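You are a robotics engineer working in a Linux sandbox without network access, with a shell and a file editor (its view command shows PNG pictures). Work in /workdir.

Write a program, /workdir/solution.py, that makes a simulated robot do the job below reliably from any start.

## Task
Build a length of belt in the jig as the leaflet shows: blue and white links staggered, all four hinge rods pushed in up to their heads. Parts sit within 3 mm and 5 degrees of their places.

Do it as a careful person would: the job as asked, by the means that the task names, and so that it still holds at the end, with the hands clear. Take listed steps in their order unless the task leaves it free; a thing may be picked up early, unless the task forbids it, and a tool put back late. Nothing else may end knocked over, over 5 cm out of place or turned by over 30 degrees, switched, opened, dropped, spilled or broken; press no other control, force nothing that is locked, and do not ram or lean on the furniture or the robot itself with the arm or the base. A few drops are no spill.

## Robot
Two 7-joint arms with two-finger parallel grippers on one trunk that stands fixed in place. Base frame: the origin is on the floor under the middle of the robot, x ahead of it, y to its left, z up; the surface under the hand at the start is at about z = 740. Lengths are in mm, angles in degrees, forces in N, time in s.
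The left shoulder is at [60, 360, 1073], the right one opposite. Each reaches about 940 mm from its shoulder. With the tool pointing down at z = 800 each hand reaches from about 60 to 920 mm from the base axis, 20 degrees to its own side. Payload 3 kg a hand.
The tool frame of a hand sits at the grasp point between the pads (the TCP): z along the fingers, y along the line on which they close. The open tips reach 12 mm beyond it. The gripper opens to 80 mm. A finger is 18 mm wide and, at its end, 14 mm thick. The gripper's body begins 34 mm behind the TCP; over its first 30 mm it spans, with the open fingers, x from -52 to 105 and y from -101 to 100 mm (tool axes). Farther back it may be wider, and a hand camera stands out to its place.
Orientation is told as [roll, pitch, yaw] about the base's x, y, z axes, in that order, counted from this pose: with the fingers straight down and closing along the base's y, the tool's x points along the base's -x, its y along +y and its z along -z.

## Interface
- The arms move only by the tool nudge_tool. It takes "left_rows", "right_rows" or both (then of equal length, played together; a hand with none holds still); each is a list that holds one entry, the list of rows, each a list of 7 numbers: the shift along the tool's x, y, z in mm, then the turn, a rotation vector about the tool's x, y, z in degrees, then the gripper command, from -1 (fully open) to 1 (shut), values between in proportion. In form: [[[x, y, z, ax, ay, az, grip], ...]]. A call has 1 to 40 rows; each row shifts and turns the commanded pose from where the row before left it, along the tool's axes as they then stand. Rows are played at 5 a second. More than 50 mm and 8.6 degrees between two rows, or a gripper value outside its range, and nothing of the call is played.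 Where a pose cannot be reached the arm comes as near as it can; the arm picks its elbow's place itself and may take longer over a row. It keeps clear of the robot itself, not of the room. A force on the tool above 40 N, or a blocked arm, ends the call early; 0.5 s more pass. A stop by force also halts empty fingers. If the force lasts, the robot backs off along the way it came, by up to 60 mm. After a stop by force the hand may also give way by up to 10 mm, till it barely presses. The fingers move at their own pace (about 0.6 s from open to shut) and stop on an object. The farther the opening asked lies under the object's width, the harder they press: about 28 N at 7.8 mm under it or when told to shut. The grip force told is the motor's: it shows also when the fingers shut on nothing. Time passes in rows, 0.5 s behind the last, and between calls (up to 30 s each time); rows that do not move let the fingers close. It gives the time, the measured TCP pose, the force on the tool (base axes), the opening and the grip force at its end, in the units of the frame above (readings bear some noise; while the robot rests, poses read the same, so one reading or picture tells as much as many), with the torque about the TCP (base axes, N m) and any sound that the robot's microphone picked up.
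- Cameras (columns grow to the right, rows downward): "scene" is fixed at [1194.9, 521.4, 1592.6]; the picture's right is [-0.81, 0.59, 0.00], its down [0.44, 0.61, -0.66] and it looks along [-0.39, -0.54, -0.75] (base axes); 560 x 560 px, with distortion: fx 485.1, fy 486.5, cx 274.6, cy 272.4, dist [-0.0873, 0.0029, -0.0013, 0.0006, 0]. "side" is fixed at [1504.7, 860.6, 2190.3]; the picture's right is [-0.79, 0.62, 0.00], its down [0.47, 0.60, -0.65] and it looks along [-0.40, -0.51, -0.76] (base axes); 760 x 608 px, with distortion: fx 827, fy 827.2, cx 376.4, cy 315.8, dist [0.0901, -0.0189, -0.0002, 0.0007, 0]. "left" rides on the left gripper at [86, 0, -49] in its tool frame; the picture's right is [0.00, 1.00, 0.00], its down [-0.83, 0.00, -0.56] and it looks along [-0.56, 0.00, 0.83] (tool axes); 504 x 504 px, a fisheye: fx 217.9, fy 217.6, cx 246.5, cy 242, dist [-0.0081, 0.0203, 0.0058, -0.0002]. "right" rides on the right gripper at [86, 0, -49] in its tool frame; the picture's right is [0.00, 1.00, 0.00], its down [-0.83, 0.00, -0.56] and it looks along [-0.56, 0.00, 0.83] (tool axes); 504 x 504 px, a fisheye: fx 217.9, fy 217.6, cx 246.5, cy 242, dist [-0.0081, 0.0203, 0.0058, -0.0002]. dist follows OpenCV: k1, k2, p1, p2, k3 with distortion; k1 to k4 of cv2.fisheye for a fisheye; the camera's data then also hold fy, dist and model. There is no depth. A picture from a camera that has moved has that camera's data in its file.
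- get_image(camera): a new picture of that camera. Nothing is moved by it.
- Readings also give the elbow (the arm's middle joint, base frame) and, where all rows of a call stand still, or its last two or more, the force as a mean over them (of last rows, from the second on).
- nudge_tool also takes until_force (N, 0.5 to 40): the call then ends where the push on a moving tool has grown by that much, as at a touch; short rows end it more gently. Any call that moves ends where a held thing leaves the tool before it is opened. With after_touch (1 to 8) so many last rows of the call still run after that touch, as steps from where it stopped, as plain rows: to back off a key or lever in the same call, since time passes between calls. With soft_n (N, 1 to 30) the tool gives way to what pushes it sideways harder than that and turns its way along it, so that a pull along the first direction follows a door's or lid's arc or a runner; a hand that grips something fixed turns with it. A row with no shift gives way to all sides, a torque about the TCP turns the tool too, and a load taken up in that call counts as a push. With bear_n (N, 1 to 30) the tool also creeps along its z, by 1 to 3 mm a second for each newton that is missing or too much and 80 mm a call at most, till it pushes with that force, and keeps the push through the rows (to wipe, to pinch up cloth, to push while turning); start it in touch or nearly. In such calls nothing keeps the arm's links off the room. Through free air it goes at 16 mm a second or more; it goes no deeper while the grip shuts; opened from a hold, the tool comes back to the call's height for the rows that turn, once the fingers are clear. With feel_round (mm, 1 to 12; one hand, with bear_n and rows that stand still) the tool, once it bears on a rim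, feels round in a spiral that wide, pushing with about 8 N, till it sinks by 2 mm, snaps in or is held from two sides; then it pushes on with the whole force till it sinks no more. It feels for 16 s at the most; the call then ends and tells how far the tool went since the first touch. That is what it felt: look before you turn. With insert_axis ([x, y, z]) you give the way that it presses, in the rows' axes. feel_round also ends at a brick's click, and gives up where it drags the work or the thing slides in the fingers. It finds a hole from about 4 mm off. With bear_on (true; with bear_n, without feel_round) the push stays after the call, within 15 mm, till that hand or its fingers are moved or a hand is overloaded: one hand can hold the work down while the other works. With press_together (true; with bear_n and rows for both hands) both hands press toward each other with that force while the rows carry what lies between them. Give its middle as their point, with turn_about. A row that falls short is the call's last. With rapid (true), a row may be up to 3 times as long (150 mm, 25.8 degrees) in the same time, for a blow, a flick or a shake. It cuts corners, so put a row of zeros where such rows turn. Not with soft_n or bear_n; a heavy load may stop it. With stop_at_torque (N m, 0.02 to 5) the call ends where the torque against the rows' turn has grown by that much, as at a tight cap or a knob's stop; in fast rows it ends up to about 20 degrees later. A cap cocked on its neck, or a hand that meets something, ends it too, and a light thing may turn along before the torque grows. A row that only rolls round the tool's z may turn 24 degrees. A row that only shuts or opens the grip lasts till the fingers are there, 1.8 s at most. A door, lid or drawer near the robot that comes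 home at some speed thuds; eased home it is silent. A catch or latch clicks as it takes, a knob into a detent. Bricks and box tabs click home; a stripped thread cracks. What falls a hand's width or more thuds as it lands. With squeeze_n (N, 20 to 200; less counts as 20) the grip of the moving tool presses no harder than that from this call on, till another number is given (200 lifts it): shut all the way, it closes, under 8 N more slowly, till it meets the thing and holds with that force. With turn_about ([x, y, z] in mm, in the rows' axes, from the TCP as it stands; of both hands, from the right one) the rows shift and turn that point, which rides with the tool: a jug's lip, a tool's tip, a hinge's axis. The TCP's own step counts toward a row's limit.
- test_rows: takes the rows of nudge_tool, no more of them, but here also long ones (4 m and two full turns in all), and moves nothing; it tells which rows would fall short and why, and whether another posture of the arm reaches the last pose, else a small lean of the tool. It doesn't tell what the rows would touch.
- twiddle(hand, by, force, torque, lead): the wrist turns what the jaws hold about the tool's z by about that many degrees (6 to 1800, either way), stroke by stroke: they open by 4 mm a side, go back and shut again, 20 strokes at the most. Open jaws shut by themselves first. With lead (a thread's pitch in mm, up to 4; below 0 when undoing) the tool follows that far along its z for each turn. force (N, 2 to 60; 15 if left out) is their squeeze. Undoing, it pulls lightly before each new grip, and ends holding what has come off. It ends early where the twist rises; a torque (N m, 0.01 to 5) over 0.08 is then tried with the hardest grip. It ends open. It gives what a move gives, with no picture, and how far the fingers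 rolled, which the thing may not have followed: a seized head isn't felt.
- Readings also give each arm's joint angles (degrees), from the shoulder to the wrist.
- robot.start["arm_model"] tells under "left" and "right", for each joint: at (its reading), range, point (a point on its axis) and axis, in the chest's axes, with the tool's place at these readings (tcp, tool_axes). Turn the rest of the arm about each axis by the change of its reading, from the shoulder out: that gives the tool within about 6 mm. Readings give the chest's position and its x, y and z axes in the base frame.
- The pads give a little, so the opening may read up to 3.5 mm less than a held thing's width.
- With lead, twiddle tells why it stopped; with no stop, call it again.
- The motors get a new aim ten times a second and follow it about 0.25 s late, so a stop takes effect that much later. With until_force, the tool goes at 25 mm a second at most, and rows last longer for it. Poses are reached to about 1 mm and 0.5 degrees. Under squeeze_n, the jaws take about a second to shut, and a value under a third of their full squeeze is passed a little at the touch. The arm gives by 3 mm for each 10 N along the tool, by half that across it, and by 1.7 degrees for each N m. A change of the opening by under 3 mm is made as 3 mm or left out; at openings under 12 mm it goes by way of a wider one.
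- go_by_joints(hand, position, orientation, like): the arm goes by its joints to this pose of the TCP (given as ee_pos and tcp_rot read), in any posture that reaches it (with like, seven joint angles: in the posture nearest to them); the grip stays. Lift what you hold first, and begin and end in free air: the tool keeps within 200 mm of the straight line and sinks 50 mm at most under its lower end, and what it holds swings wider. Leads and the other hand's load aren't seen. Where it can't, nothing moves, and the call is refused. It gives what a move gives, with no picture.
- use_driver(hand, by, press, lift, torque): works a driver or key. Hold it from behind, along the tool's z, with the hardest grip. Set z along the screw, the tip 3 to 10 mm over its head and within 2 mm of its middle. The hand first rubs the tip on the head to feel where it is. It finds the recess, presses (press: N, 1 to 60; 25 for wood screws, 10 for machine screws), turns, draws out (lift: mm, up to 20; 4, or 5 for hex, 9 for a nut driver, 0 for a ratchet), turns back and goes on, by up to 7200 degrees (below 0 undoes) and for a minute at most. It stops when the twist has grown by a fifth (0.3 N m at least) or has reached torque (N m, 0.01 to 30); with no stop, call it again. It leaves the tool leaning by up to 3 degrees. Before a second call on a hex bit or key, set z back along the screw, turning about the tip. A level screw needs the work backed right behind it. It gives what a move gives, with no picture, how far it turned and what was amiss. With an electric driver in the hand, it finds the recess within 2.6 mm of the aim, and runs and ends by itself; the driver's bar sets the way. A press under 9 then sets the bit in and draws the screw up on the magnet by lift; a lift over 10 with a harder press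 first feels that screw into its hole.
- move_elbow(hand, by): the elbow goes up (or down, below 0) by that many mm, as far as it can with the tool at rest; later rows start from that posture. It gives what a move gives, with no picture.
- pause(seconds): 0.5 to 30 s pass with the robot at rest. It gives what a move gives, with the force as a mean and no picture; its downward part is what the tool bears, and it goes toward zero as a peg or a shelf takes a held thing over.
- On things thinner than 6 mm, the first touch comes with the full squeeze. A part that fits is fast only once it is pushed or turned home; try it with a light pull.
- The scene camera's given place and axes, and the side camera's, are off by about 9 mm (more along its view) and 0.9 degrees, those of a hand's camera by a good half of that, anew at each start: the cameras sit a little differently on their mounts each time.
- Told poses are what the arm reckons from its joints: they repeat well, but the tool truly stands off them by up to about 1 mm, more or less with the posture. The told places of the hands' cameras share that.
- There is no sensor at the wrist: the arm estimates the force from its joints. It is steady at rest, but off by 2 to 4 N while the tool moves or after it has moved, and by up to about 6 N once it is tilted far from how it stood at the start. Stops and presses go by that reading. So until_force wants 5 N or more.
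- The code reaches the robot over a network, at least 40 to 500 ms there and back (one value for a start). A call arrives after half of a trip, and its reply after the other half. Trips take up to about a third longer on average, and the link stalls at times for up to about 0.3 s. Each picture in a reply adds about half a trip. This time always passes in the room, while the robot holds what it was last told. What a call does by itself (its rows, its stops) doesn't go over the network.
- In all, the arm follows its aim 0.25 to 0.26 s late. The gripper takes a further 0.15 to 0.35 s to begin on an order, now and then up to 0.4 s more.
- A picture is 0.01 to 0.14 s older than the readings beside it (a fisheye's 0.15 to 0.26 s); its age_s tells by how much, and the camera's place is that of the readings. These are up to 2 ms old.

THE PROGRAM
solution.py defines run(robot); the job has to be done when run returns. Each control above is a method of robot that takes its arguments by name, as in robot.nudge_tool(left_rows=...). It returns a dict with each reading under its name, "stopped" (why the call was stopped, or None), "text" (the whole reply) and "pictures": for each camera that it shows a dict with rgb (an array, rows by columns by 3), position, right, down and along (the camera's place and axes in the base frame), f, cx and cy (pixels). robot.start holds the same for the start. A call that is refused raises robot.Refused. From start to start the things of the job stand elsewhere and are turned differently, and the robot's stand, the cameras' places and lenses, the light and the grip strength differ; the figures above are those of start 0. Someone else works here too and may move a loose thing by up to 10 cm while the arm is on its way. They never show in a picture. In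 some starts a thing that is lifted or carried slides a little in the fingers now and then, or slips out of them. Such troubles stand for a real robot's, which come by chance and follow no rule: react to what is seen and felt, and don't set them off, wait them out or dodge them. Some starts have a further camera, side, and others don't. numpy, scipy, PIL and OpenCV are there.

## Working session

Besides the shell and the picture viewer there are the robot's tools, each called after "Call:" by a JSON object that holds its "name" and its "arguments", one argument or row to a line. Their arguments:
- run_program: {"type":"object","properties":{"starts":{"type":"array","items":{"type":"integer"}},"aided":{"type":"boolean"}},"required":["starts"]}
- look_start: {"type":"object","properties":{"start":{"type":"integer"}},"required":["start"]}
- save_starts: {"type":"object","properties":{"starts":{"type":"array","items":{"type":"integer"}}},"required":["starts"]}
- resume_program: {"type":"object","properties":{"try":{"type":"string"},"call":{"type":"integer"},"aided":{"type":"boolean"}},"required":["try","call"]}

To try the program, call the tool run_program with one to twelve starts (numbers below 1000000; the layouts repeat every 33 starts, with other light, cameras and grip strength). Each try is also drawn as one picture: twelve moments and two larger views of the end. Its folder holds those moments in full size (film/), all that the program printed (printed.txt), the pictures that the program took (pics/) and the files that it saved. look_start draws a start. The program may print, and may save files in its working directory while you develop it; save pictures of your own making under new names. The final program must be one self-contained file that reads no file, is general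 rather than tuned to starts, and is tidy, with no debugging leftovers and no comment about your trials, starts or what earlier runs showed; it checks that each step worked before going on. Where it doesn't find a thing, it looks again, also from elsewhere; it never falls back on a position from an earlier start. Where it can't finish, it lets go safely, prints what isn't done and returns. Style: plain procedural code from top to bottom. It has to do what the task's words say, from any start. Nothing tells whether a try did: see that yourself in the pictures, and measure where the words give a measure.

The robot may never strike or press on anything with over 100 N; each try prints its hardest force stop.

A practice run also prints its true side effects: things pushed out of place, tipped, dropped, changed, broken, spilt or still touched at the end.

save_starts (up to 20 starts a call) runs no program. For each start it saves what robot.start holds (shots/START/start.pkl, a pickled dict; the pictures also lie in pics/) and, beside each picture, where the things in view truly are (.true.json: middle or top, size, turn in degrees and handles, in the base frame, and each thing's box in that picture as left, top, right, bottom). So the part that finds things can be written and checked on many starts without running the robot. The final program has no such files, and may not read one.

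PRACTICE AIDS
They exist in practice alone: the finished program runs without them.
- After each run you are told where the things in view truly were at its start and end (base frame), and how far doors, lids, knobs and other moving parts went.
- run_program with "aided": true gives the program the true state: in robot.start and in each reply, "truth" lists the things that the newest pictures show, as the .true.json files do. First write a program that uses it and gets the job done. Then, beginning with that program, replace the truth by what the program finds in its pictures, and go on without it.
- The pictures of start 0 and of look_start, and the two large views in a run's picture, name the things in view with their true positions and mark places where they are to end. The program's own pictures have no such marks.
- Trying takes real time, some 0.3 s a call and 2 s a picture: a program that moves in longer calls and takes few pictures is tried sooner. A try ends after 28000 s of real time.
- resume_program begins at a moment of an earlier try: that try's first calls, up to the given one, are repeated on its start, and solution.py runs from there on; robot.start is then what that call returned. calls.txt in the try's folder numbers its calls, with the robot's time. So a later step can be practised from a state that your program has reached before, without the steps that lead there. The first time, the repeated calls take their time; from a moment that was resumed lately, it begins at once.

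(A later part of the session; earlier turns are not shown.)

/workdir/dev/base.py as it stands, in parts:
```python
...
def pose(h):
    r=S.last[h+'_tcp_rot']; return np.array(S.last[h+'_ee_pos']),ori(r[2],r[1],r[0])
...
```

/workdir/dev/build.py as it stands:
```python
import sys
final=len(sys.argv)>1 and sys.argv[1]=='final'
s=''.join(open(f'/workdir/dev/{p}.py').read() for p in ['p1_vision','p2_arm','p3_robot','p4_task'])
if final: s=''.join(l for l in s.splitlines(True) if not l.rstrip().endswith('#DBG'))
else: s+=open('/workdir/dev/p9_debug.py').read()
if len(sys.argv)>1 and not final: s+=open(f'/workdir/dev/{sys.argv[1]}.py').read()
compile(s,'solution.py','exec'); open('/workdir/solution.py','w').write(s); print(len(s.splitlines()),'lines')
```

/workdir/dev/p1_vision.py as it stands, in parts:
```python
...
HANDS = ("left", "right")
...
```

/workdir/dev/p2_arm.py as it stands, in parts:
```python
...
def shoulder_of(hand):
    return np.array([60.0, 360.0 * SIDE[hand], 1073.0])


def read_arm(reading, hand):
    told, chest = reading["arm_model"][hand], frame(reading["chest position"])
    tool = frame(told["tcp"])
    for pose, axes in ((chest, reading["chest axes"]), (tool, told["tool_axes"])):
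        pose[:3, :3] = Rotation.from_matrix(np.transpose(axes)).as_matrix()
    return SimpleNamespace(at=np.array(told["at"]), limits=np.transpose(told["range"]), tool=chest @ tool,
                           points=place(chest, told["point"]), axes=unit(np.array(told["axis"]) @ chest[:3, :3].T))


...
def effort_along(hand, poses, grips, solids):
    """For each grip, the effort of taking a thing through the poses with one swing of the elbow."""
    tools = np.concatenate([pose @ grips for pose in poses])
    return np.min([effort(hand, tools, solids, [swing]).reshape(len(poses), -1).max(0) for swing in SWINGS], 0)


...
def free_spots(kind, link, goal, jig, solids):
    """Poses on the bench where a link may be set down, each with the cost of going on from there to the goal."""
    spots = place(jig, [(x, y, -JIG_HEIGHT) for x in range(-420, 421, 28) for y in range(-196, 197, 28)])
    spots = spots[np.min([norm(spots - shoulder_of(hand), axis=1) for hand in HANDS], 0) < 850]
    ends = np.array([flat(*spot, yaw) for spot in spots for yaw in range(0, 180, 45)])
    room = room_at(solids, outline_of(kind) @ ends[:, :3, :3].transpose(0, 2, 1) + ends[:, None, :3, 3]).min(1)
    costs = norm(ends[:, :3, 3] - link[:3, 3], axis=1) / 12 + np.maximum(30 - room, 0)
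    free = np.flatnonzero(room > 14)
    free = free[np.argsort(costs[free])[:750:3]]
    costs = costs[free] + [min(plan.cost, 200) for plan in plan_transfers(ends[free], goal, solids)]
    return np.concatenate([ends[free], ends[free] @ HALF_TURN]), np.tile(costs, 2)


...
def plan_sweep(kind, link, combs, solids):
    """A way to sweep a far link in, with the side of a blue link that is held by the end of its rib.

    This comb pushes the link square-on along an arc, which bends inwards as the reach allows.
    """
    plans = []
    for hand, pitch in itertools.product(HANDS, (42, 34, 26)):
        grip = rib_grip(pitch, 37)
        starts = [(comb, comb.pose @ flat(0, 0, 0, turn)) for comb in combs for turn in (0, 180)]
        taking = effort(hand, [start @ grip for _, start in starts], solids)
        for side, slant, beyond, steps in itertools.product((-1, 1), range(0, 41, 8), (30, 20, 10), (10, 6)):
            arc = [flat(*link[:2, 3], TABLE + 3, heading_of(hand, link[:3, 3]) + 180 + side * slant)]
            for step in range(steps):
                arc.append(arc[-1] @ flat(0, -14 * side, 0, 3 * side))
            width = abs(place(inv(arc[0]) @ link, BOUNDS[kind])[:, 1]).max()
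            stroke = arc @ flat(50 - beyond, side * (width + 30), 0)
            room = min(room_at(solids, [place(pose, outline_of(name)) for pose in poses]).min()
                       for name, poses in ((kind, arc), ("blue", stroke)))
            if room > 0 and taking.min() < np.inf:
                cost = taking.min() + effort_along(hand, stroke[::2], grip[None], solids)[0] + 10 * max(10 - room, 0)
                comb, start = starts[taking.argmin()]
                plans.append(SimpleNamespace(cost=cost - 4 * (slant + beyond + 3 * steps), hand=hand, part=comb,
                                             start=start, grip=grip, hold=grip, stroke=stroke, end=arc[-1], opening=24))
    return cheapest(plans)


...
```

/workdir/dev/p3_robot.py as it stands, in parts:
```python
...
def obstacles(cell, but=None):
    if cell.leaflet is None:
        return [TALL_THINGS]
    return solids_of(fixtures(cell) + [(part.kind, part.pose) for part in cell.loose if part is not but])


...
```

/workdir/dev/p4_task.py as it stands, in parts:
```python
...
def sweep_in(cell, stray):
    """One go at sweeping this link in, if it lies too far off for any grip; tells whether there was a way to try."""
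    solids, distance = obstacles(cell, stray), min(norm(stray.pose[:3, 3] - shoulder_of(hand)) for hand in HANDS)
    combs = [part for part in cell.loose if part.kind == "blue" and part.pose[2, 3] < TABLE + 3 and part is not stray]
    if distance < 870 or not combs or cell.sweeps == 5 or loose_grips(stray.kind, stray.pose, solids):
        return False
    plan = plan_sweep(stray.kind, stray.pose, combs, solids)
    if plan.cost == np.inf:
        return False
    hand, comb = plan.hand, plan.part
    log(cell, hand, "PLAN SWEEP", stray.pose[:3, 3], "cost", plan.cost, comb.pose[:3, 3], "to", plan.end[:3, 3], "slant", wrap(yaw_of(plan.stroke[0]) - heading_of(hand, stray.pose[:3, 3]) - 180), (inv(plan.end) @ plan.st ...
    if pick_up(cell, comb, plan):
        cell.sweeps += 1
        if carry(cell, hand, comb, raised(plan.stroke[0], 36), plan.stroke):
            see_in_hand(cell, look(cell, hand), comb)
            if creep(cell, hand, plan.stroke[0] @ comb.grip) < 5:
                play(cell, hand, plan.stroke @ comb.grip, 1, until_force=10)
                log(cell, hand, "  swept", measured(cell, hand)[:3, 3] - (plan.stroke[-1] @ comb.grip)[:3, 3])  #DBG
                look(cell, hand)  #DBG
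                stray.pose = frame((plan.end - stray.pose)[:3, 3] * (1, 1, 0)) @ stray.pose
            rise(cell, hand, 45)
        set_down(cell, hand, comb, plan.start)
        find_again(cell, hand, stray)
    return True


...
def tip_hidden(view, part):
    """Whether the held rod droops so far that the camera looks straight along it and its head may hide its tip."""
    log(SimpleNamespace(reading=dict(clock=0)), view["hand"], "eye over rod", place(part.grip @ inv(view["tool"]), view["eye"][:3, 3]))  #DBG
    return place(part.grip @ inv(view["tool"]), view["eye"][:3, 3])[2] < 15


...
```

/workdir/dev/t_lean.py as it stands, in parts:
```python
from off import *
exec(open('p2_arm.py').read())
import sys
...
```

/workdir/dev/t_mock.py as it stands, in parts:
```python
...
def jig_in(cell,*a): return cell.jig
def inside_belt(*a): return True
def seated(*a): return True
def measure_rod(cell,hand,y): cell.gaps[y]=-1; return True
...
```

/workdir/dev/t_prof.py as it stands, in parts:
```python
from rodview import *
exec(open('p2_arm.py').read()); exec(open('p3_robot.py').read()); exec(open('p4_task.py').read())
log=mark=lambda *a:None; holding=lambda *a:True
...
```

```bash
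cd /workdir/dev; python3 - <<'E'
def sub(f,a,b):
    s=open(f).read(); assert s.count(a)==1,(f,a,s.count(a)); open(f,'w').write(s.replace(a,b))
sub('p2_arm.py','''def read_arm(reading, hand):''','''def remoteness(points):
    """How far the points lie from the nearer shoulder."""
    return np.min([norm(points - shoulder_of(hand), axis=-1) for hand in HANDS], 0)


def read_arm(reading, hand):''')
sub('p2_arm.py','''spots[np.min([norm(spots - shoulder_of(hand), axis=1) for hand in HANDS], 0) < 850]''','''spots[remoteness(spots) < 850]''')
sub('p2_arm.py','''                cost = taking.min() + effort_along(hand, stroke[::2], grip[None], solids)[0] + 10 * max(10 - room, 0)
                comb, start = starts[taking.argmin()]
                plans.append(SimpleNamespace(cost=cost - 4 * (slant + beyond + 3 * steps), hand=hand, part=comb,
                                             start=start, grip=grip, hold=grip, stroke=stroke, end=arc[-1], opening=24))
''','''                cost = effort_along(hand, stroke[::2], grip[None], solids)[0] + 10 * max(10 - room, 0)
                cost += taking.min() + 2 * max(remoteness(arc[-1][:3, 3]), 890) - 4 * beyond
                comb, start = starts[taking.argmin()]
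                plans.append(SimpleNamespace(cost=cost, hand=hand, part=comb, start=start, grip=grip, hold=grip,
                                             stroke=stroke, end=arc[-1], opening=24))
''')
sub('p4_task.py','''    solids, distance = obstacles(cell, stray), min(norm(stray.pose[:3, 3] - shoulder_of(hand)) for hand in HANDS)
''','''    solids, distance = obstacles(cell, stray), remoteness(stray.pose[:3, 3])
''')
sub('t_mock.py','def inside_belt(*a): return True','def inside_belt(*a): return True\ndef tip_hidden(*a): return False')
E
(timeout 570 python3 t_mock.py $(seq 0 16) > /tmp/a.txt 2>&1 &  timeout 570 python3 t_mock.py $(seq 17 32) > /tmp/b.txt 2>&1; wait); cut -c1-260 /tmp/a.txt /tmp/b.txt
```

```text
0 travels 65 strides 102 sim 686 worst (np.float64(-10.8), 'rows34', array([ 787., -151.,  770.])) maxrows 33 bad [] costs [117, 58, 13, 14, 20, 14, 16, 34, 36, 17, 14, 14, 14, 16] 56s
1 travels 48 strides 69 sim 554 worst (np.float64(-10.1), 'rows60', array([809.,  52., 789.])) maxrows 37 bad [] costs [78, 13, 14, 15, 14, 15, 16, 17, 15, 14, 15, 15, 16] 36s
2 travels 53 strides 85 sim 601 worst (np.float64(-1.9), 'rows14', array([ 537., -255.,  787.])) maxrows 35 bad [] costs [14, 13, 13, 26, 38, 14, 58, 16, 55, 13, 13, 14, 15] 47s
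3 travels 53 strides 81 sim 598 worst (np.float64(-2.6), 'rows24', array([532., -33., 790.])) maxrows 28 bad [] costs [135, 13, 17, 14, 13, 35, 16, 35, 37, 16, 22, 32, 67] 59s
4 travels 52 strides 79 sim 579 worst (np.float64(-23.3), 'rows14', array([ 630., -134.,  768.])) maxrows 33 bad [] costs [13, 13, 13, 14, 15, 15, 20, 21, 12, 12, 12, 14] 27s
5 travels 50 strides 77 sim 564 worst (np.float64(-11.2), 'rows24', array([773., 191., 787.])) maxrows 33 bad [] costs [13, 14, 18, 15, 15, 20, 24, 19, 12, 13, 15, 17] 26s
6 travels 50 strides 79 sim 569 worst (np.float64(-15.3), 'rows25', array([ 715., -212.,  781.])) maxrows 30 bad [] costs [13, 13, 14, 13, 14, 16, 20, 14, 13, 13, 14, 15] 23s
7 travels 57 strides 102 sim 651 worst (np.float64(-6.6), 'go12', array([ 501., -365.,  850.])) maxrows 49 bad [] costs [286, 14, 15, 15, 14, 60, 16, 78, 13, 62, 13, 14, 14, 14] 55s
8 travels 59 strides 92 sim 623 worst (np.float64(-10.5), 'rows25', array([ 555., -154.,  771.])) maxrows 32 bad [] costs [25, 22, 13, 16, 15, 16, 20, 45, 15, 15, 16, 16] 22s
9 travels 51 strides 75 sim 579 worst (np.float64(-15.4), 'rows35', array([822., -31., 790.])) maxrows 29 bad [] costs [99, 14, 13, 13, 14, 14, 16, 23, 16, 15, 16, 18, 29] 24s
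10 travels 48 strides 77 sim 564 worst (np.float64(-5.2), 'rows25', array([ 714., -229.,  793.])) maxrows 32 bad [] costs [13, 13, 14, 14, 15, 15, 35, 38, 11, 12, 28, 78] 26s
11 travels 48 strides 72 sim 549 worst (np.float64(-23.3), 'rows25', array([696., 134., 768.])) maxrows 34 bad [] costs [13, 14, 14, 14, 15, 15, 20, 15, 14, 16, 18, 23] 25s
12 travels 52 strides 79 sim 571 worst (np.float64(-19.8), 'rows60', array([782., -37., 770.])) maxrows 37 bad [] costs [13, 13, 13, 14, 15, 17, 27, 16, 13, 15, 17, 18] 28s
13 travels 50 strides 76 sim 563 worst (np.float64(-23.3), 'rows14', array([705., 153., 768.])) maxrows 27 bad [] costs [13, 13, 15, 14, 15, 16, 19, 23, 13, 13, 14, 15] 21s
14 travels 50 strides 75 sim 564 worst (np.float64(-23.3), 'rows23', array([735., 186., 768.])) maxrows 34 bad [] costs [14, 14, 14, 14, 15, 15, 16, 16, 10, 11, 11, 12] 20s
15 travels 50 strides 82 sim 571 worst (np.float64(-3.5), 'rows25', array([ 663., -196.,  782.])) maxrows 30 bad [] costs [13, 13, 14, 14, 14, 14, 26, 17, 11, 11, 20, 83] 20s
16 travels 59 strides 92 sim 633 worst (np.float64(-3.7), 'rows73', array([875., -55., 771.])) maxrows 43 bad [] costs [195, 24, 16, 15, 17, 17, 16, 57, 24, 16, 16, 23, 36] 26s
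17 travels 53 strides 79 sim 601 worst (np.float64(-7.7), 'rows63', array([ 820., -330.,  807.])) maxrows 31 bad [] costs [109, 112, 14, 13, 13, 17, 18, 13, 16, 22, 14, 14, 15, 16] 36s
18 travels 51 strides 80 sim 585 worst (np.float64(-6.1), 'rows25', array([ 514., -123.,  787.])) maxrows 36 bad [] costs [87, 14, 14, 18, 13, 14, 28, 33, 18, 15, 16, 17, 29] 35s
19 travels 54 strides 81 sim 612 worst (np.float64(-10.7), 'rows25', array([ 778., -310.,  781.])) maxrows 32 bad [] costs [75, 13, 17, 13, 14, 35, 17, 72, 39, 20, 12, 13, 18, 43] 29s
20 travels 50 strides 72 sim 568 worst (np.float64(-15.6), 'rows14', array([783.,  80., 787.])) maxrows 29 bad [] costs [60, 14, 14, 15, 14, 14, 15, 25, 15, 13, 14, 14, 15] 32s
21 travels 50 strides 75 sim 560 worst (np.float64(-23.3), 'rows14', array([447., 141., 768.])) maxrows 36 bad [] costs [14, 13, 13, 14, 26, 14, 17, 26, 13, 13, 13, 14] 24s
22 travels 50 strides 72 sim 562 worst (np.float64(-23.3), 'rows24', array([470.,  21., 768.])) maxrows 30 bad [] costs [77, 14, 13, 14, 15, 15, 16, 16, 15, 13, 13, 14, 14] 35s
23 travels 53 strides 80 sim 594 worst (np.float64(-15.9), 'rows25', array([819.,   1., 771.])) maxrows 32 bad [] costs [67, 13, 13, 15, 14, 15, 20, 52, 16, 13, 14, 15, 15] 46s
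24 travels 61 strides 90 sim 633 worst (np.float64(-17.4), 'rows35', array([ 528., -271.,  770.])) maxrows 29 bad [] costs [96, 14, 25, 17, 30, 35, 21, 32, 35, 13, 13, 14, 14] 41s
25 travels 53 strides 77 sim 597 worst (np.float64(-14.4), 'rows27', array([794., 134., 783.])) maxrows 32 bad [] costs [69, 96, 14, 15, 15, 14, 15, 20, 22, 16, 15, 15, 16, 17] 41s
26 travels 53 strides 80 sim 591 worst (np.float64(-23.3), 'rows17', array([720., 170., 768.])) maxrows 27 bad [] costs [80, 13, 17, 13, 15, 16, 20, 26, 19, 15, 15, 16, 20] 24s
27 travels 48 strides 68 sim 560 worst (np.float64(-1.4), 'rows73', array([877.,  54., 790.])) maxrows 32 bad [] costs [152, 13, 14, 15, 15, 16, 24, 26, 21, 12, 12, 16, 29] 21s
28 travels 48 strides 70 sim 560 worst (np.float64(-22.1), 'go24', array([ 761., -380.,  801.])) maxrows 27 bad [] costs [13, 15, 16, 13, 15, 16, 16, 16, 12, 12, 13, 13] 20s
29 travels 50 strides 76 sim 572 worst (np.float64(-22.9), 'rows73', array([425., 211., 770.])) maxrows 39 bad [] costs [14, 13, 13, 16, 20, 15, 20, 20, 12, 12, 12, 13] 25s
30 travels 52 strides 80 sim 593 worst (np.float64(-3.7), 'rows25', array([ 763., -193.,  790.])) maxrows 27 bad [] costs [74, 13, 13, 15, 15, 17, 16, 16, 30, 11, 12, 25, 82] 21s
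31 travels 51 strides 74 sim 575 worst (np.float64(-10.2), 'rows61', array([ 885., -231.,  771.])) maxrows 31 bad [] costs [68, 14, 13, 15, 15, 19, 20, 49, 22, 15, 15, 15, 16] 38s
32 travels 60 strides 92 sim 637 worst (np.float64(-23.3), 'rows15', array([722., 219., 768.])) maxrows 38 bad [] costs [13, 13, 15, 13, 15, 15, 16, 16, 11, 11, 11, 12] 24s
```

```bash
cd /workdir/dev; python3 build.py h_again
```

```text
1864 lines
```

Call:
{"name": "resume_program", "arguments": {
  "try": "036_start535",
  "call": 61
}}

```text
start 535: the program ran to its end; ended at 848 s after 422 calls; force stops 0; side effects: none; picture: runs/042_start535/film.png
truly, at the start (base frame, mm): long belt link middle [865.0, -240.0, 754.0], turned -107.0 degrees; short belt link middle [741.0, -291.0, 754.0], turned -109.0 degrees; long belt link middle [646.0, -221.0, 754.0], turned -101.0 degrees; short belt link middle [872.0, -5.0, 754.0], turned -101.0 degrees; long belt link middle [461.0, -341.0, 754.0], turned -120.0 degrees; short belt link middle [701.0, -459.0, 754.0], turned -59.0 degrees; long belt link middle [640.0, 144.0, 754.0], turned 101.0 degrees; short belt link middle [380.0, 259.0, 754.0], turned -41.0 degrees; hinge rod middle [731.0, 342.0, 759.0], turned 117.0 degrees; hinge rod middle [701.0, 327.0, 759.0], turned 117.0 degrees; hinge rod middle [670.0, 312.0, 759.0], turned 117.0 degrees; hinge rod middle [640.0, 296.0, 759.0], turned 117.0 degrees; rod rest middle [688.0, 314.0, 750.0], turned 117.0 degrees; belt leaflet middle [393.0, -30.0, 873.0], turned 107.0 degrees
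truly, at the end (base frame, mm): long belt link middle [717.0, -55.0, 784.0], turned 90.0 degrees; short belt link middle [679.0, -80.0, 784.0], turned -90.0 degrees; long belt link middle [679.0, -5.0, 784.0], turned -90.0 degrees; short belt link middle [641.0, 20.0, 784.0], turned -90.0 degrees; long belt link middle [603.0, -4.0, 784.0], turned -90.0 degrees; short belt link middle [717.0, 20.0, 784.0], turned -90.0 degrees; long belt link middle [641.0, -55.0, 784.0], turned 90.0 degrees; short belt link middle [603.0, -80.0, 784.0], turned 90.0 degrees; hinge rod middle [731.0, 342.0, 759.0], turned 117.0 degrees; hinge rod middle [701.0, 327.0, 759.0], turned 117.0 degrees; hinge rod middle [670.0, 312.0, 759.0], turned 117.0 degrees; hinge rod middle [640.0, 296.0, 759.0], turned 117.0 degrees
real time 824 cpu 97
```

```bash
cd /workdir/runs/042_start535; grep -E "PLAN|swept|NOTE|REFUSED|STOP|FIND|LOST|found white|FALLEN" log.txt | cut -c1-190
```

```text
204s c53 #10  found white [701.4 -458.8 740.0] 120.65 0.69
204s c53 #10  found white [380.0 259.7 740.0] 138.61 0.66
204s c53 #10  found white [741.7 -291.6 740.0] 70.45 0.64
204s c53 #10  found white [925.3 -36.1 740.0] 80.99 0.62
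204s c53 #10 r PLAN SWEEP [925.3 -36.1 740.0] cost 1832.44 [864.2 -239.9 740.0] to [847.9 78.6 743.0] slant 0.00 [40.0 64.6 0.0] [0.0 42.0 0.0]
266s call 71 NOTE stopped (right hand): the held thing left the tool; the commanded pose is now the measured one
266s c71 #11 r   stride 15 19 46 [27.0 11.5 -0.5] [2.1 5.5 -3.0 -11.4 9.6 4.2 7.6] STOP stopped (right hand): the held thing left the tool; the commanded pose
268s c72 #11 r LOST blue [602.7 -369.7 771.2] [-340.3 57.4 1.2]
272s c74 #11 r FIND AGAIN blue [602.7 -369.7 771.2]
277s c78 #12 r FIND AGAIN white [925.3 -36.1 740.0]
284s c82 #13  found white [925.6 -36.8 740.0] 80.85 0.62
284s c82 #13 r PLAN SWEEP [925.6 -36.8 740.0] cost 1833.00 [620.8 -360.3 740.0] to [848.2 78.0 743.0] slant 0.00 [40.0 64.6 0.0] [0.0 42.0 0.0]
327s c102 #15 r   swept [-0.2 0.3 0.5]
350s c116 #17 r FIND AGAIN white [848.2 78.0 740.0]
356s c121 #18  found white [854.4 62.3 740.0] 151.86 0.60
356s c121 #18 r PLAN 0 blue [620.8 -360.3 740.0] cost 13.04 [0.0 0.0 0.0] 0.00 to [717.3 -54.6 770.0]
399s c148 #22 r PLAN 1 white [701.4 -458.8 740.0] cost 14.59 [0.0 0.0 0.0] 0.00 to [717.3 20.4 770.0]
445s c178 #26 r PLAN 2 white [741.7 -291.6 740.0] cost 15.23 [0.0 0.0 0.0] 0.00 to [679.2 -79.5 770.0]
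461s call 186 NOTE stopped in row 3 (right hand): the held thing left the tool; the commanded pose is now the measured one
461s c186 #27 r STOP stopped in row 3 (right hand): the held thing left the tool; the comma [741.4 -291.4 801.3] [741.6 -291.2 801.3] [-0.3, -0.3, -1.6]
463s c187 #27 r LOST white [741.4 -291.4 772.9] [-261.8 -81.3 2.9]
469s c189 #27 r FIND AGAIN white [741.4 -291.4 772.9]
474s c193 #28  found white [733.9 -288.7 740.0] 68.58 0.76
474s c193 #28 r PLAN 2 white [733.9 -288.7 740.0] cost 15.10 [0.0 0.0 0.0] 0.00 to [679.2 -79.5 770.0]
520s c223 #32 r PLAN 3 blue [646.6 -220.9 740.0] cost 13.77 [0.0 0.0 0.0] 0.00 to [679.3 -4.5 770.0]
554s c245 #36 l PLAN 4 blue [640.5 144.1 740.0] cost 14.06 [0.0 0.0 0.0] 0.00 to [641.3 -54.5 770.0]
599s c272 #40 l PLAN 5 white [854.4 62.3 740.0] cost 60.70 [0.0 24.0 0.0] 0.00 to [641.3 20.5 770.0]
649s c302 #44 r PLAN 6 white [380.0 259.7 740.0] cost 78.46 [0.0 37.0 0.0] 0.00 to [520.4 194.6 740.0]
710s c327 #46 l PLAN 6 white [520.4 194.6 740.0] cost 15.20 [0.0 0.0 0.0] 0.00 to [603.2 -79.5 770.0]
764s c364 #50 r PLAN 7 blue [461.2 -341.6 740.0] cost 59.54 [0.0 0.0 0.0] 0.00 to [603.3 -4.5 770.0]
```

View /workdir/runs/042_start535/film.png

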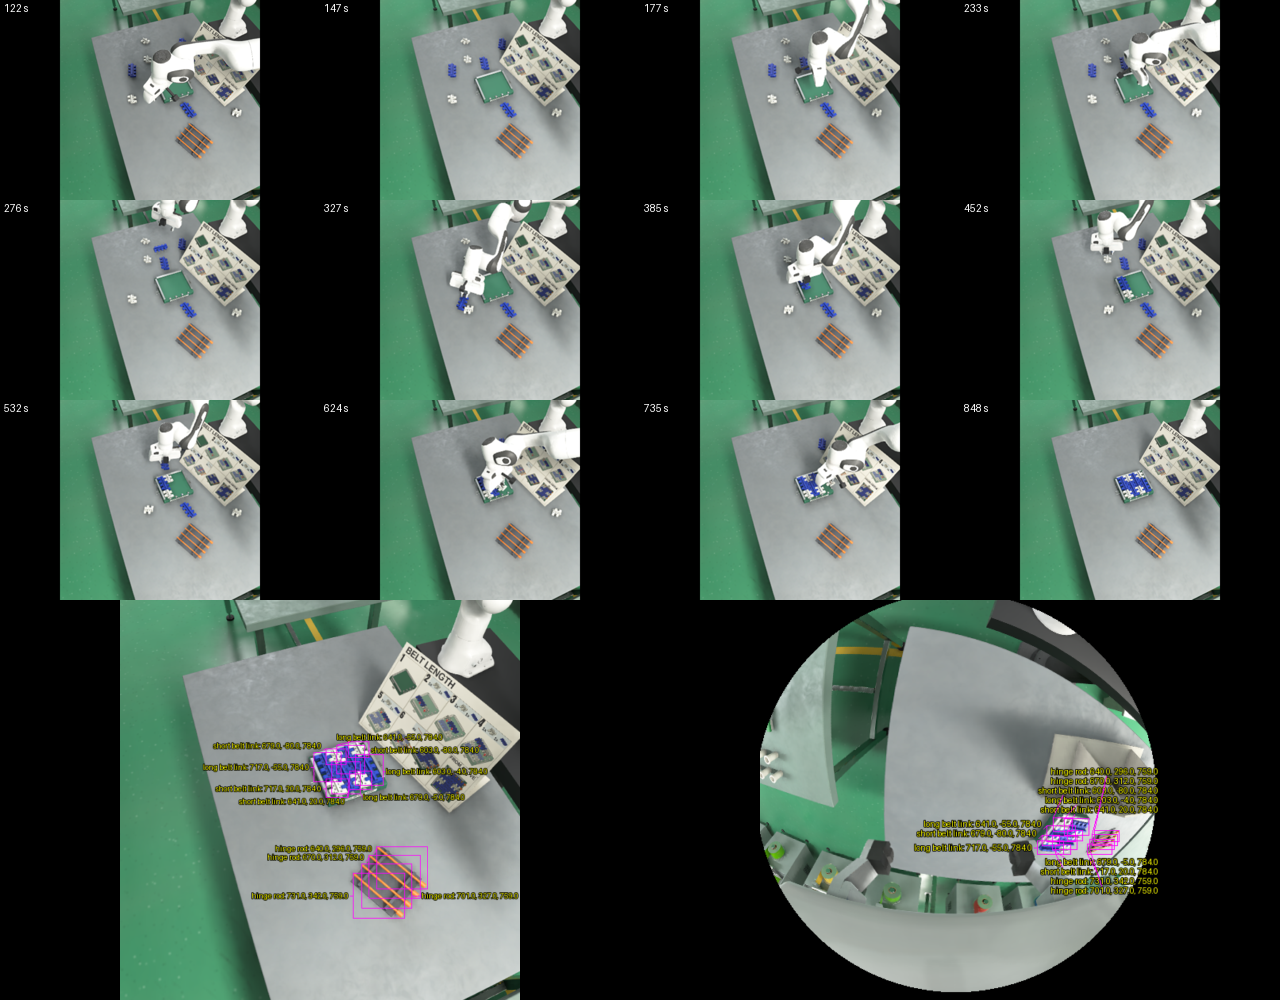

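```bash
cd /workdir/dev; mkdir -p bak12; cp p?_*.py bak12/; python3 build.py final; cp ../solution.py bak12/solution_final4.py; cd ..; awk 'length>120{print FILENAME": "FNR}' solution.py; grep -n -E "DBG|log\(|mark\(|pickle|open\(|FALLEN|CALLS|truth" solution.py; python3 -m pyflakes solution.py 2>&1 | head; sed -n 1,290p solution.py
```

```text
1748 lines
python3.13: No module named pyflakes
"""Builds a length of modular belt in its jig: eight links, row by row, then four hinge rods.

Everything is located by fitting edge models of the parts to the pictures of the hand cameras.
Poses are 4 x 4 matrices in the base frame (mm, degrees).  The jig's frame has its origin in the
middle of its floor, x towards the side where the rods go in and y from the first row to the last.
"""
import itertools
from types import SimpleNamespace

import cv2
import numpy as np
from numpy.linalg import inv, norm
from scipy.optimize import least_squares
from scipy.spatial import ConvexHull
from scipy.spatial.transform import Rotation

HANDS = ("left", "right")
TABLE = 740.0                       # height of the bench top
JIG_HEIGHT = 30.0                   # the jig's floor above the bench
PITCH = 38.0                        # from one row of the belt to the next
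ROD_TIP = 156.0                     # from the middle of a rod's head to its tip
ROD_HOME = 82.6                     # x of the middle of a head that lies against the belt
ROD_REST = 19.0                     # a rod's axis above the bench, on the rest
SHAFT_ORANGE = 23.0                 # red over green, above which a rod's pale shaft is taken as seen
BLOOM = 0.5                         # by how many pixels an over-exposed face spreads beyond its edge

# The leaflet's steps: colour, x and y of each link, then y of each hinge.
LINK_PLACES = [("blue", -25, -57), ("white", 50, -57), ("white", -50, -19), ("blue", 25, -19),
               ("blue", -25, 19), ("white", 50, 19), ("white", -50, 57), ("blue", 25, 57)]
HINGES = [-38, 0, 38, 76]


# ---------------------------------------------------------------- poses

def frame(shift=(0, 0, 0), turn=(0, 0, 0)):
    """The pose given by a shift and a rotation vector."""
    pose = np.eye(4)
    pose[:3, :3] = Rotation.from_rotvec(np.array(turn, float), degrees=True).as_matrix()
    pose[:3, 3] = shift
    return pose


def flat(x, y, z, yaw=0.0):
    return frame((x, y, z), (0, 0, yaw))


def place(pose, points):
    return np.asarray(points, float) @ pose[:3, :3].T + pose[:3, 3]


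def turn_of(pose):
    return Rotation.from_matrix(pose[:3, :3]).as_rotvec(degrees=True)


def yaw_of(pose):
    """The heading of a pose's x axis, taken from its y axis."""
    return np.degrees(np.arctan2(-pose[0, 1], pose[1, 1]))


def tilt_of(pose):
    return np.degrees(np.arccos(np.clip(pose[2, 2], -1, 1)))


def wrap(angle, period=360.0):
    return (angle + period / 2) % period - period / 2


def unit(vectors):
    return vectors / (norm(vectors, axis=-1, keepdims=True) + 1e-9)


# ---------------------------------------------------------------- shapes of the things

def box(x0, x1, y0, y1, z0, z1):
    return np.array(list(itertools.product((x0, x1), (y0, y1), (z0, z1))), float)


def planes_of(solids):
    """The bounding planes of convex solids, repeated so that each solid has equally many."""
    planes = []
    for corners in solids:
        faces = ConvexHull(corners).equations
        planes.append(faces[np.unique(np.round(faces, 3) + 0.0, axis=0, return_index=True)[1]])
    most = max(map(len, planes))
    return np.array([faces[np.arange(most) % len(faces)] for faces in planes])


def heights(planes, points):
    """How far each point lies outside each plane of each solid."""
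    return np.tensordot(points, planes[..., :3], (-1, -1)) + planes[..., 3]


def make_shape(solids, lines=(), plain=(), step=2.5):
    """Samples the edges of convex solids and of lines drawn on them.

    A line is (from, to, the face's normal, shade); shade -1 means that it is darker on its left.
    The plain solids only hide what is behind them.
    """
    planes = planes_of(list(solids) + list(plain))
    edges = []
    for corners in solids:
        hull = ConvexHull(corners)
        for face, others in enumerate(hull.neighbors):
            for k, other in enumerate(others):
                n1, n2 = hull.equations[[face, other], :3]
                if other > face and n1 @ n2 < 0.9999:
                    edges.append((*corners[np.delete(hull.simplices[face], k)], n1, n2, 0))
    edges += [(np.array(a, float), np.array(b, float), n, n, shade) for a, b, n, shade in lines]
    samples = []
    for a, b, n1, n2, shade in edges:
        count = max(1, round(norm(b - a) / step))
        samples += [[*(a + t * (b - a)), *unit(b - a), *n1, *n2, shade] for t in (np.arange(count) + 0.5) / count]
    samples = np.array(samples)
    points, n1, n2 = samples[:, :3], samples[:, 6:9], samples[:, 9:12]
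    bend = (n1 * n2).sum(1, keepdims=True)
    drawn = bend[:, 0] > 0.9999
    seam = np.zeros(len(points), bool)
    for a, b in ((n1, n2), (n2, n1)):
        seam |= (heights(planes, points + 0.3 * (a - unit(b - bend * a))).max(2) < -0.01).any(1)
    keep = drawn | ~seam
    return {"solids": [*solids, *plain], "planes": planes, "points": points[keep], "along": samples[keep, 3:6],
            "n1": n1[keep], "n2": n2[keep], "shade": samples[keep, 12], "sharp": (drawn | (bend[:, 0] < 0.9))[keep]}


def link_shape(cells, pose):
    """A link in this pose; its own x runs along its rib, from the middle of its underside."""
    half = 12.5 * cells - 0.45
    solids = [box(-half, half, -11.33, 11.33, 0, 14), box(2.9 - half, half - 2.9, -2.75, 2.75, 14, 27.4)]
    arc = np.radians(np.linspace(-90, 90, 10))
    knuckle = [(11.33, 0), (11.33, 14), *zip(19 + 6.9 * np.cos(arc), 7 + 7 * np.sin(arc))]
    squares = []
    for side in (-1, 1):
        for end in half - 25 * np.arange(cells):
            solids.append(np.array([(side * x, side * y, z) for x in (end - 11.6, end) for y, z in knuckle]))
        for x in 12.5 * (np.arange(2 * cells) - cells + 0.5):
            corners = place(pose, box(x - 2.5, x + 2.5, 7.4 * side - 2.4, 7.4 * side + 2.4, 14, 14)[[0, 4, 6, 2]])
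            squares += [(corners[k - 1], corners[k], pose[:3, 2], -1) for k in range(4)]
    return make_shape([place(pose, corners) for corners in solids], squares)


def jig_shape():
    def rail(x0, x1, y0, y1):
        return np.vstack([box(x0, x1, y0, y1, 0, 5.6), box(x0 + 2, x1 - 2, y0 + 2, y1 - 2, 6, 9)])

    x, y = 75.6, 83.6
    rails = [rail(-x - 12, -x, -y, y), rail(-x, x, -y - 12, -y), rail(-x, x - 12, y, y + 12)]
    posts = [rail(x, x + 10, row - 6, row + 6) for row in PITCH * (np.arange(4) - 1.5)]
    return make_shape(rails + posts, plain=[box(-x - 10, x + 10, -y - 10, y + 10, -JIG_HEIGHT, -1)], step=3)


def rod_shape():
    """A rod: the origin in the middle of its head, the tip towards -x."""
    def turned(*rings):
        angles = np.arange(28) * np.pi / 14 + 0.01
        return np.array([(x, radius * np.cos(a), radius * np.sin(a)) for x, radius in rings for a in angles])

    return make_shape([turned((-7.7, 6.05), (7.7, 6.05)), turned((-7, 3.03), (-150, 3.03), (-155.6, 0.9))], step=4)


def leaflet_shape():
    """The leaflet's stand: the origin in the middle of its front foot, the face rising towards +y."""
    normal = (0, -0.891, 0.454)
    corners = [(-210, 0, 1), (210, 0, 1), (210, 135, 265), (-210, 135, 265)]
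    outline = [(corners[k - 1], corners[k], normal, 0) for k in range(4)]
    stand = np.array(corners + [(-210, 193, 0), (210, 193, 0)], float)
    return make_shape([], outline, [stand - (0, -1, 1)], step=6)


def needed_as(kind):
    return kind.split()[0]


# The poses in which a link may lie after a fall; each counts as a kind of link, and is righted about its y axis.
OVERTURNED = {"white on end": frame((10, 0, 24.55), (0, -90, 0)),
              "white on back": frame((0, 0, 23.9), (0, -144, 0)) @ flat(0, 0, 0, 90),
              "white on rib": frame((0, 0, 27.4), (0, -180, 0)) @ flat(0, 0, 0, 90),
              "blue on back": frame((0, -4, 23.9), (-144, 0, 0)),
              "blue on rib": frame((0, 0, 27.4), (-180, 0, 0))}
# How many knuckles a link has on each side.
CELLS = {kind: 4 if needed_as(kind) == "blue" else 2 for kind in ("blue", "white", *OVERTURNED)}
SHAPES = {"jig": jig_shape(), "rod": rod_shape(), "leaflet": leaflet_shape(),
          **{kind: link_shape(cells, OVERTURNED.get(kind, frame())) for kind, cells in CELLS.items()}}
# The points on which a part may come to rest.
FEET = {kind: [(side * x, side * y, 0) for side in (-1, 1) for end in 12.5 * cells - 6.25 - 25 * np.arange(cells)
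               for x, y in ((end, 19), (end, 7), (end - 12.5, 7))] for kind, cells in CELLS.items()}
FEET["rod"] = [(4, 0, -6), (-4, 0, -6)] + [(x, 0, -3) for x in range(-150, -10, 4)]


def gripper_planes(opening):
    """What the gripper hides from its own camera, in the tool's frame."""
    gap = opening / 2
    solids = [box(-30, 14, -102, 102, -100, -31.5)]
    for side in (-1, 1):
        solids.append(box(-10.5, 10.5, side * (gap - 1.5), side * (gap + 15.5), -10.5, 13))
        solids.append(np.vstack([box(-11, 11, side * (gap + 6), side * (gap + 16), -9, -7),
                                 box(-13, 13, side * (gap + 10), side * (gap + 30), -36, -22)]))
    return planes_of(solids)


# ---------------------------------------------------------------- pictures

def pixels(view, points):
    """Where points, given in the camera's frame, show in a fisheye picture."""
    radius = np.hypot(points[..., 0], points[..., 1]) + 1e-9
    angle = np.arctan2(radius, points[..., 2])
    scale = angle * np.polyval([*view["dist"][3::-1], 1], angle * angle) / radius
    return np.stack([view["f"] * scale * points[..., 0] + view["cx"],
                     view["fy"] * scale * points[..., 1] + view["cy"]], -1)


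def in_picture(view, spots):
    rows, columns = view["image"].shape[:2]
    return ((np.hypot(spots[..., 0] - view["cx"], spots[..., 1] - view["cy"]) < 0.48 * columns)
            & (spots.min(-1) > 4) & (spots.max(-1) < rows - 5))


def sample(image, spots, how=cv2.INTER_LINEAR):
    spots = spots.astype(np.float32)
    return cv2.remap(image, spots[..., 0], spots[..., 1], how)


def layer(view, kind):
    """The picture in which a thing's edges are sought: for a rod, one that shows only what is orange."""
    if kind != "rod":
        return view["image"]
    if "orange" not in view:
        red, green, _ = view["image"].transpose(2, 0, 1)
        balance = np.median((red / (green + 1))[green > 50])
        orange = np.clip(red - balance * green, 0, 3 * (255 - green))      # over-exposed white has no colour
        view["orange"] = np.dstack([orange] * 3).astype(np.float32)
    return view["orange"]


def hidden(planes, points, eye, grow=0.0):
    """Which of the points the solids hide from the eye."""
    start = heights(planes, points) - grow
    slope = heights(planes, eye) - grow - start
    cross = -start / np.where(abs(slope) < 1e-9, 1e-9, slope)
    enter = np.maximum(np.where(slope < 0, cross, 0).max(-1), 0)
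    leave = np.minimum(np.where(slope >= 0, cross, 1).min(-1), 1)
    return (leave > enter).any(-1)


def in_sight(view, points, others=()):
    """Which points are in the picture, and hidden neither by the gripper nor by the other things."""
    seen = in_picture(view, pixels(view, place(inv(view["eye"]), points)))
    screens = [(view["gripper"], view["tool"])] + [(SHAPES[kind]["planes"], pose) for kind, pose in others]
    for planes, pose in screens:
        back = inv(pose)
        seen[seen] = ~hidden(planes, place(back, points[seen]), place(back, view["eye"][:3, 3]), 0.3)
    return seen


def visible_edges(view, kind, pose, others=()):
    shape = SHAPES[kind]
    eye = place(inv(pose), view["eye"][:3, 3])
    sight = unit(eye - shape["points"])
    a, b = (sight * shape["n1"]).sum(1), (sight * shape["n2"]).sum(1)
    index = np.flatnonzero(np.where(shape["sharp"], np.maximum(a, b) > 0.05, a * b < 0))
    index = index[~hidden(shape["planes"], shape["points"][index], eye, -0.15)]
    return index[in_sight(view, place(pose, shape["points"][index]), others)]


def edges_in_picture(view, kind, pose, index):
    """Edge samples: their places in the camera's frame, pixels, normals and foreshortening."""
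    relative = inv(view["eye"]) @ pose
    points = place(relative, SHAPES[kind]["points"][index])
    spots = pixels(view, points)
    tangents = pixels(view, points + 0.1 * SHAPES[kind]["along"][index] @ relative[:3, :3].T) - spots
    stretch = norm(tangents, axis=1) * norm(points, axis=1) / (0.1 * view["f"])
    return points, spots, unit(tangents)[:, ::-1] * (1, -1), stretch


def match_edges(view, kind, pose, index, reach):
    """Looks up to reach pixels across each edge sample for the edge in the picture.

    Gives the offsets, their weights, which samples are over-exposed, and the offsets' gradients for a small move of
    the thing in its own frame.
    """
    points, spots, normals, stretch = edges_in_picture(view, kind, pose, index)
    steps = np.arange(-reach - 1, reach + 1.01, 0.5)
    across = spots[:, None] + steps[:, None] * normals[:, None]
    tangents = (normals[:, ::-1] * (1, -1))[:, None]
    profile = sum(sample(layer(view, kind), across + k * tangents, cv2.INTER_CUBIC) for k in (-1, 0, 1)) / 3
    change = profile[:, 2:] - profile[:, :-2]
    strength = norm(change, axis=2) * (SHAPES[kind]["shade"][index, None] * change.sum(2) >= 0)
    inner, steps = strength[:, 1:-1], steps[2:-2]
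    peaks = (inner >= strength[:, :-2]) & (inner > strength[:, 2:])
    merit = peaks * np.minimum(inner, 40 + 0.2 * inner) * np.exp(-0.5 * (steps / (0.6 * reach)) ** 2)
    best, each = merit.argmax(1), np.arange(len(index))
```

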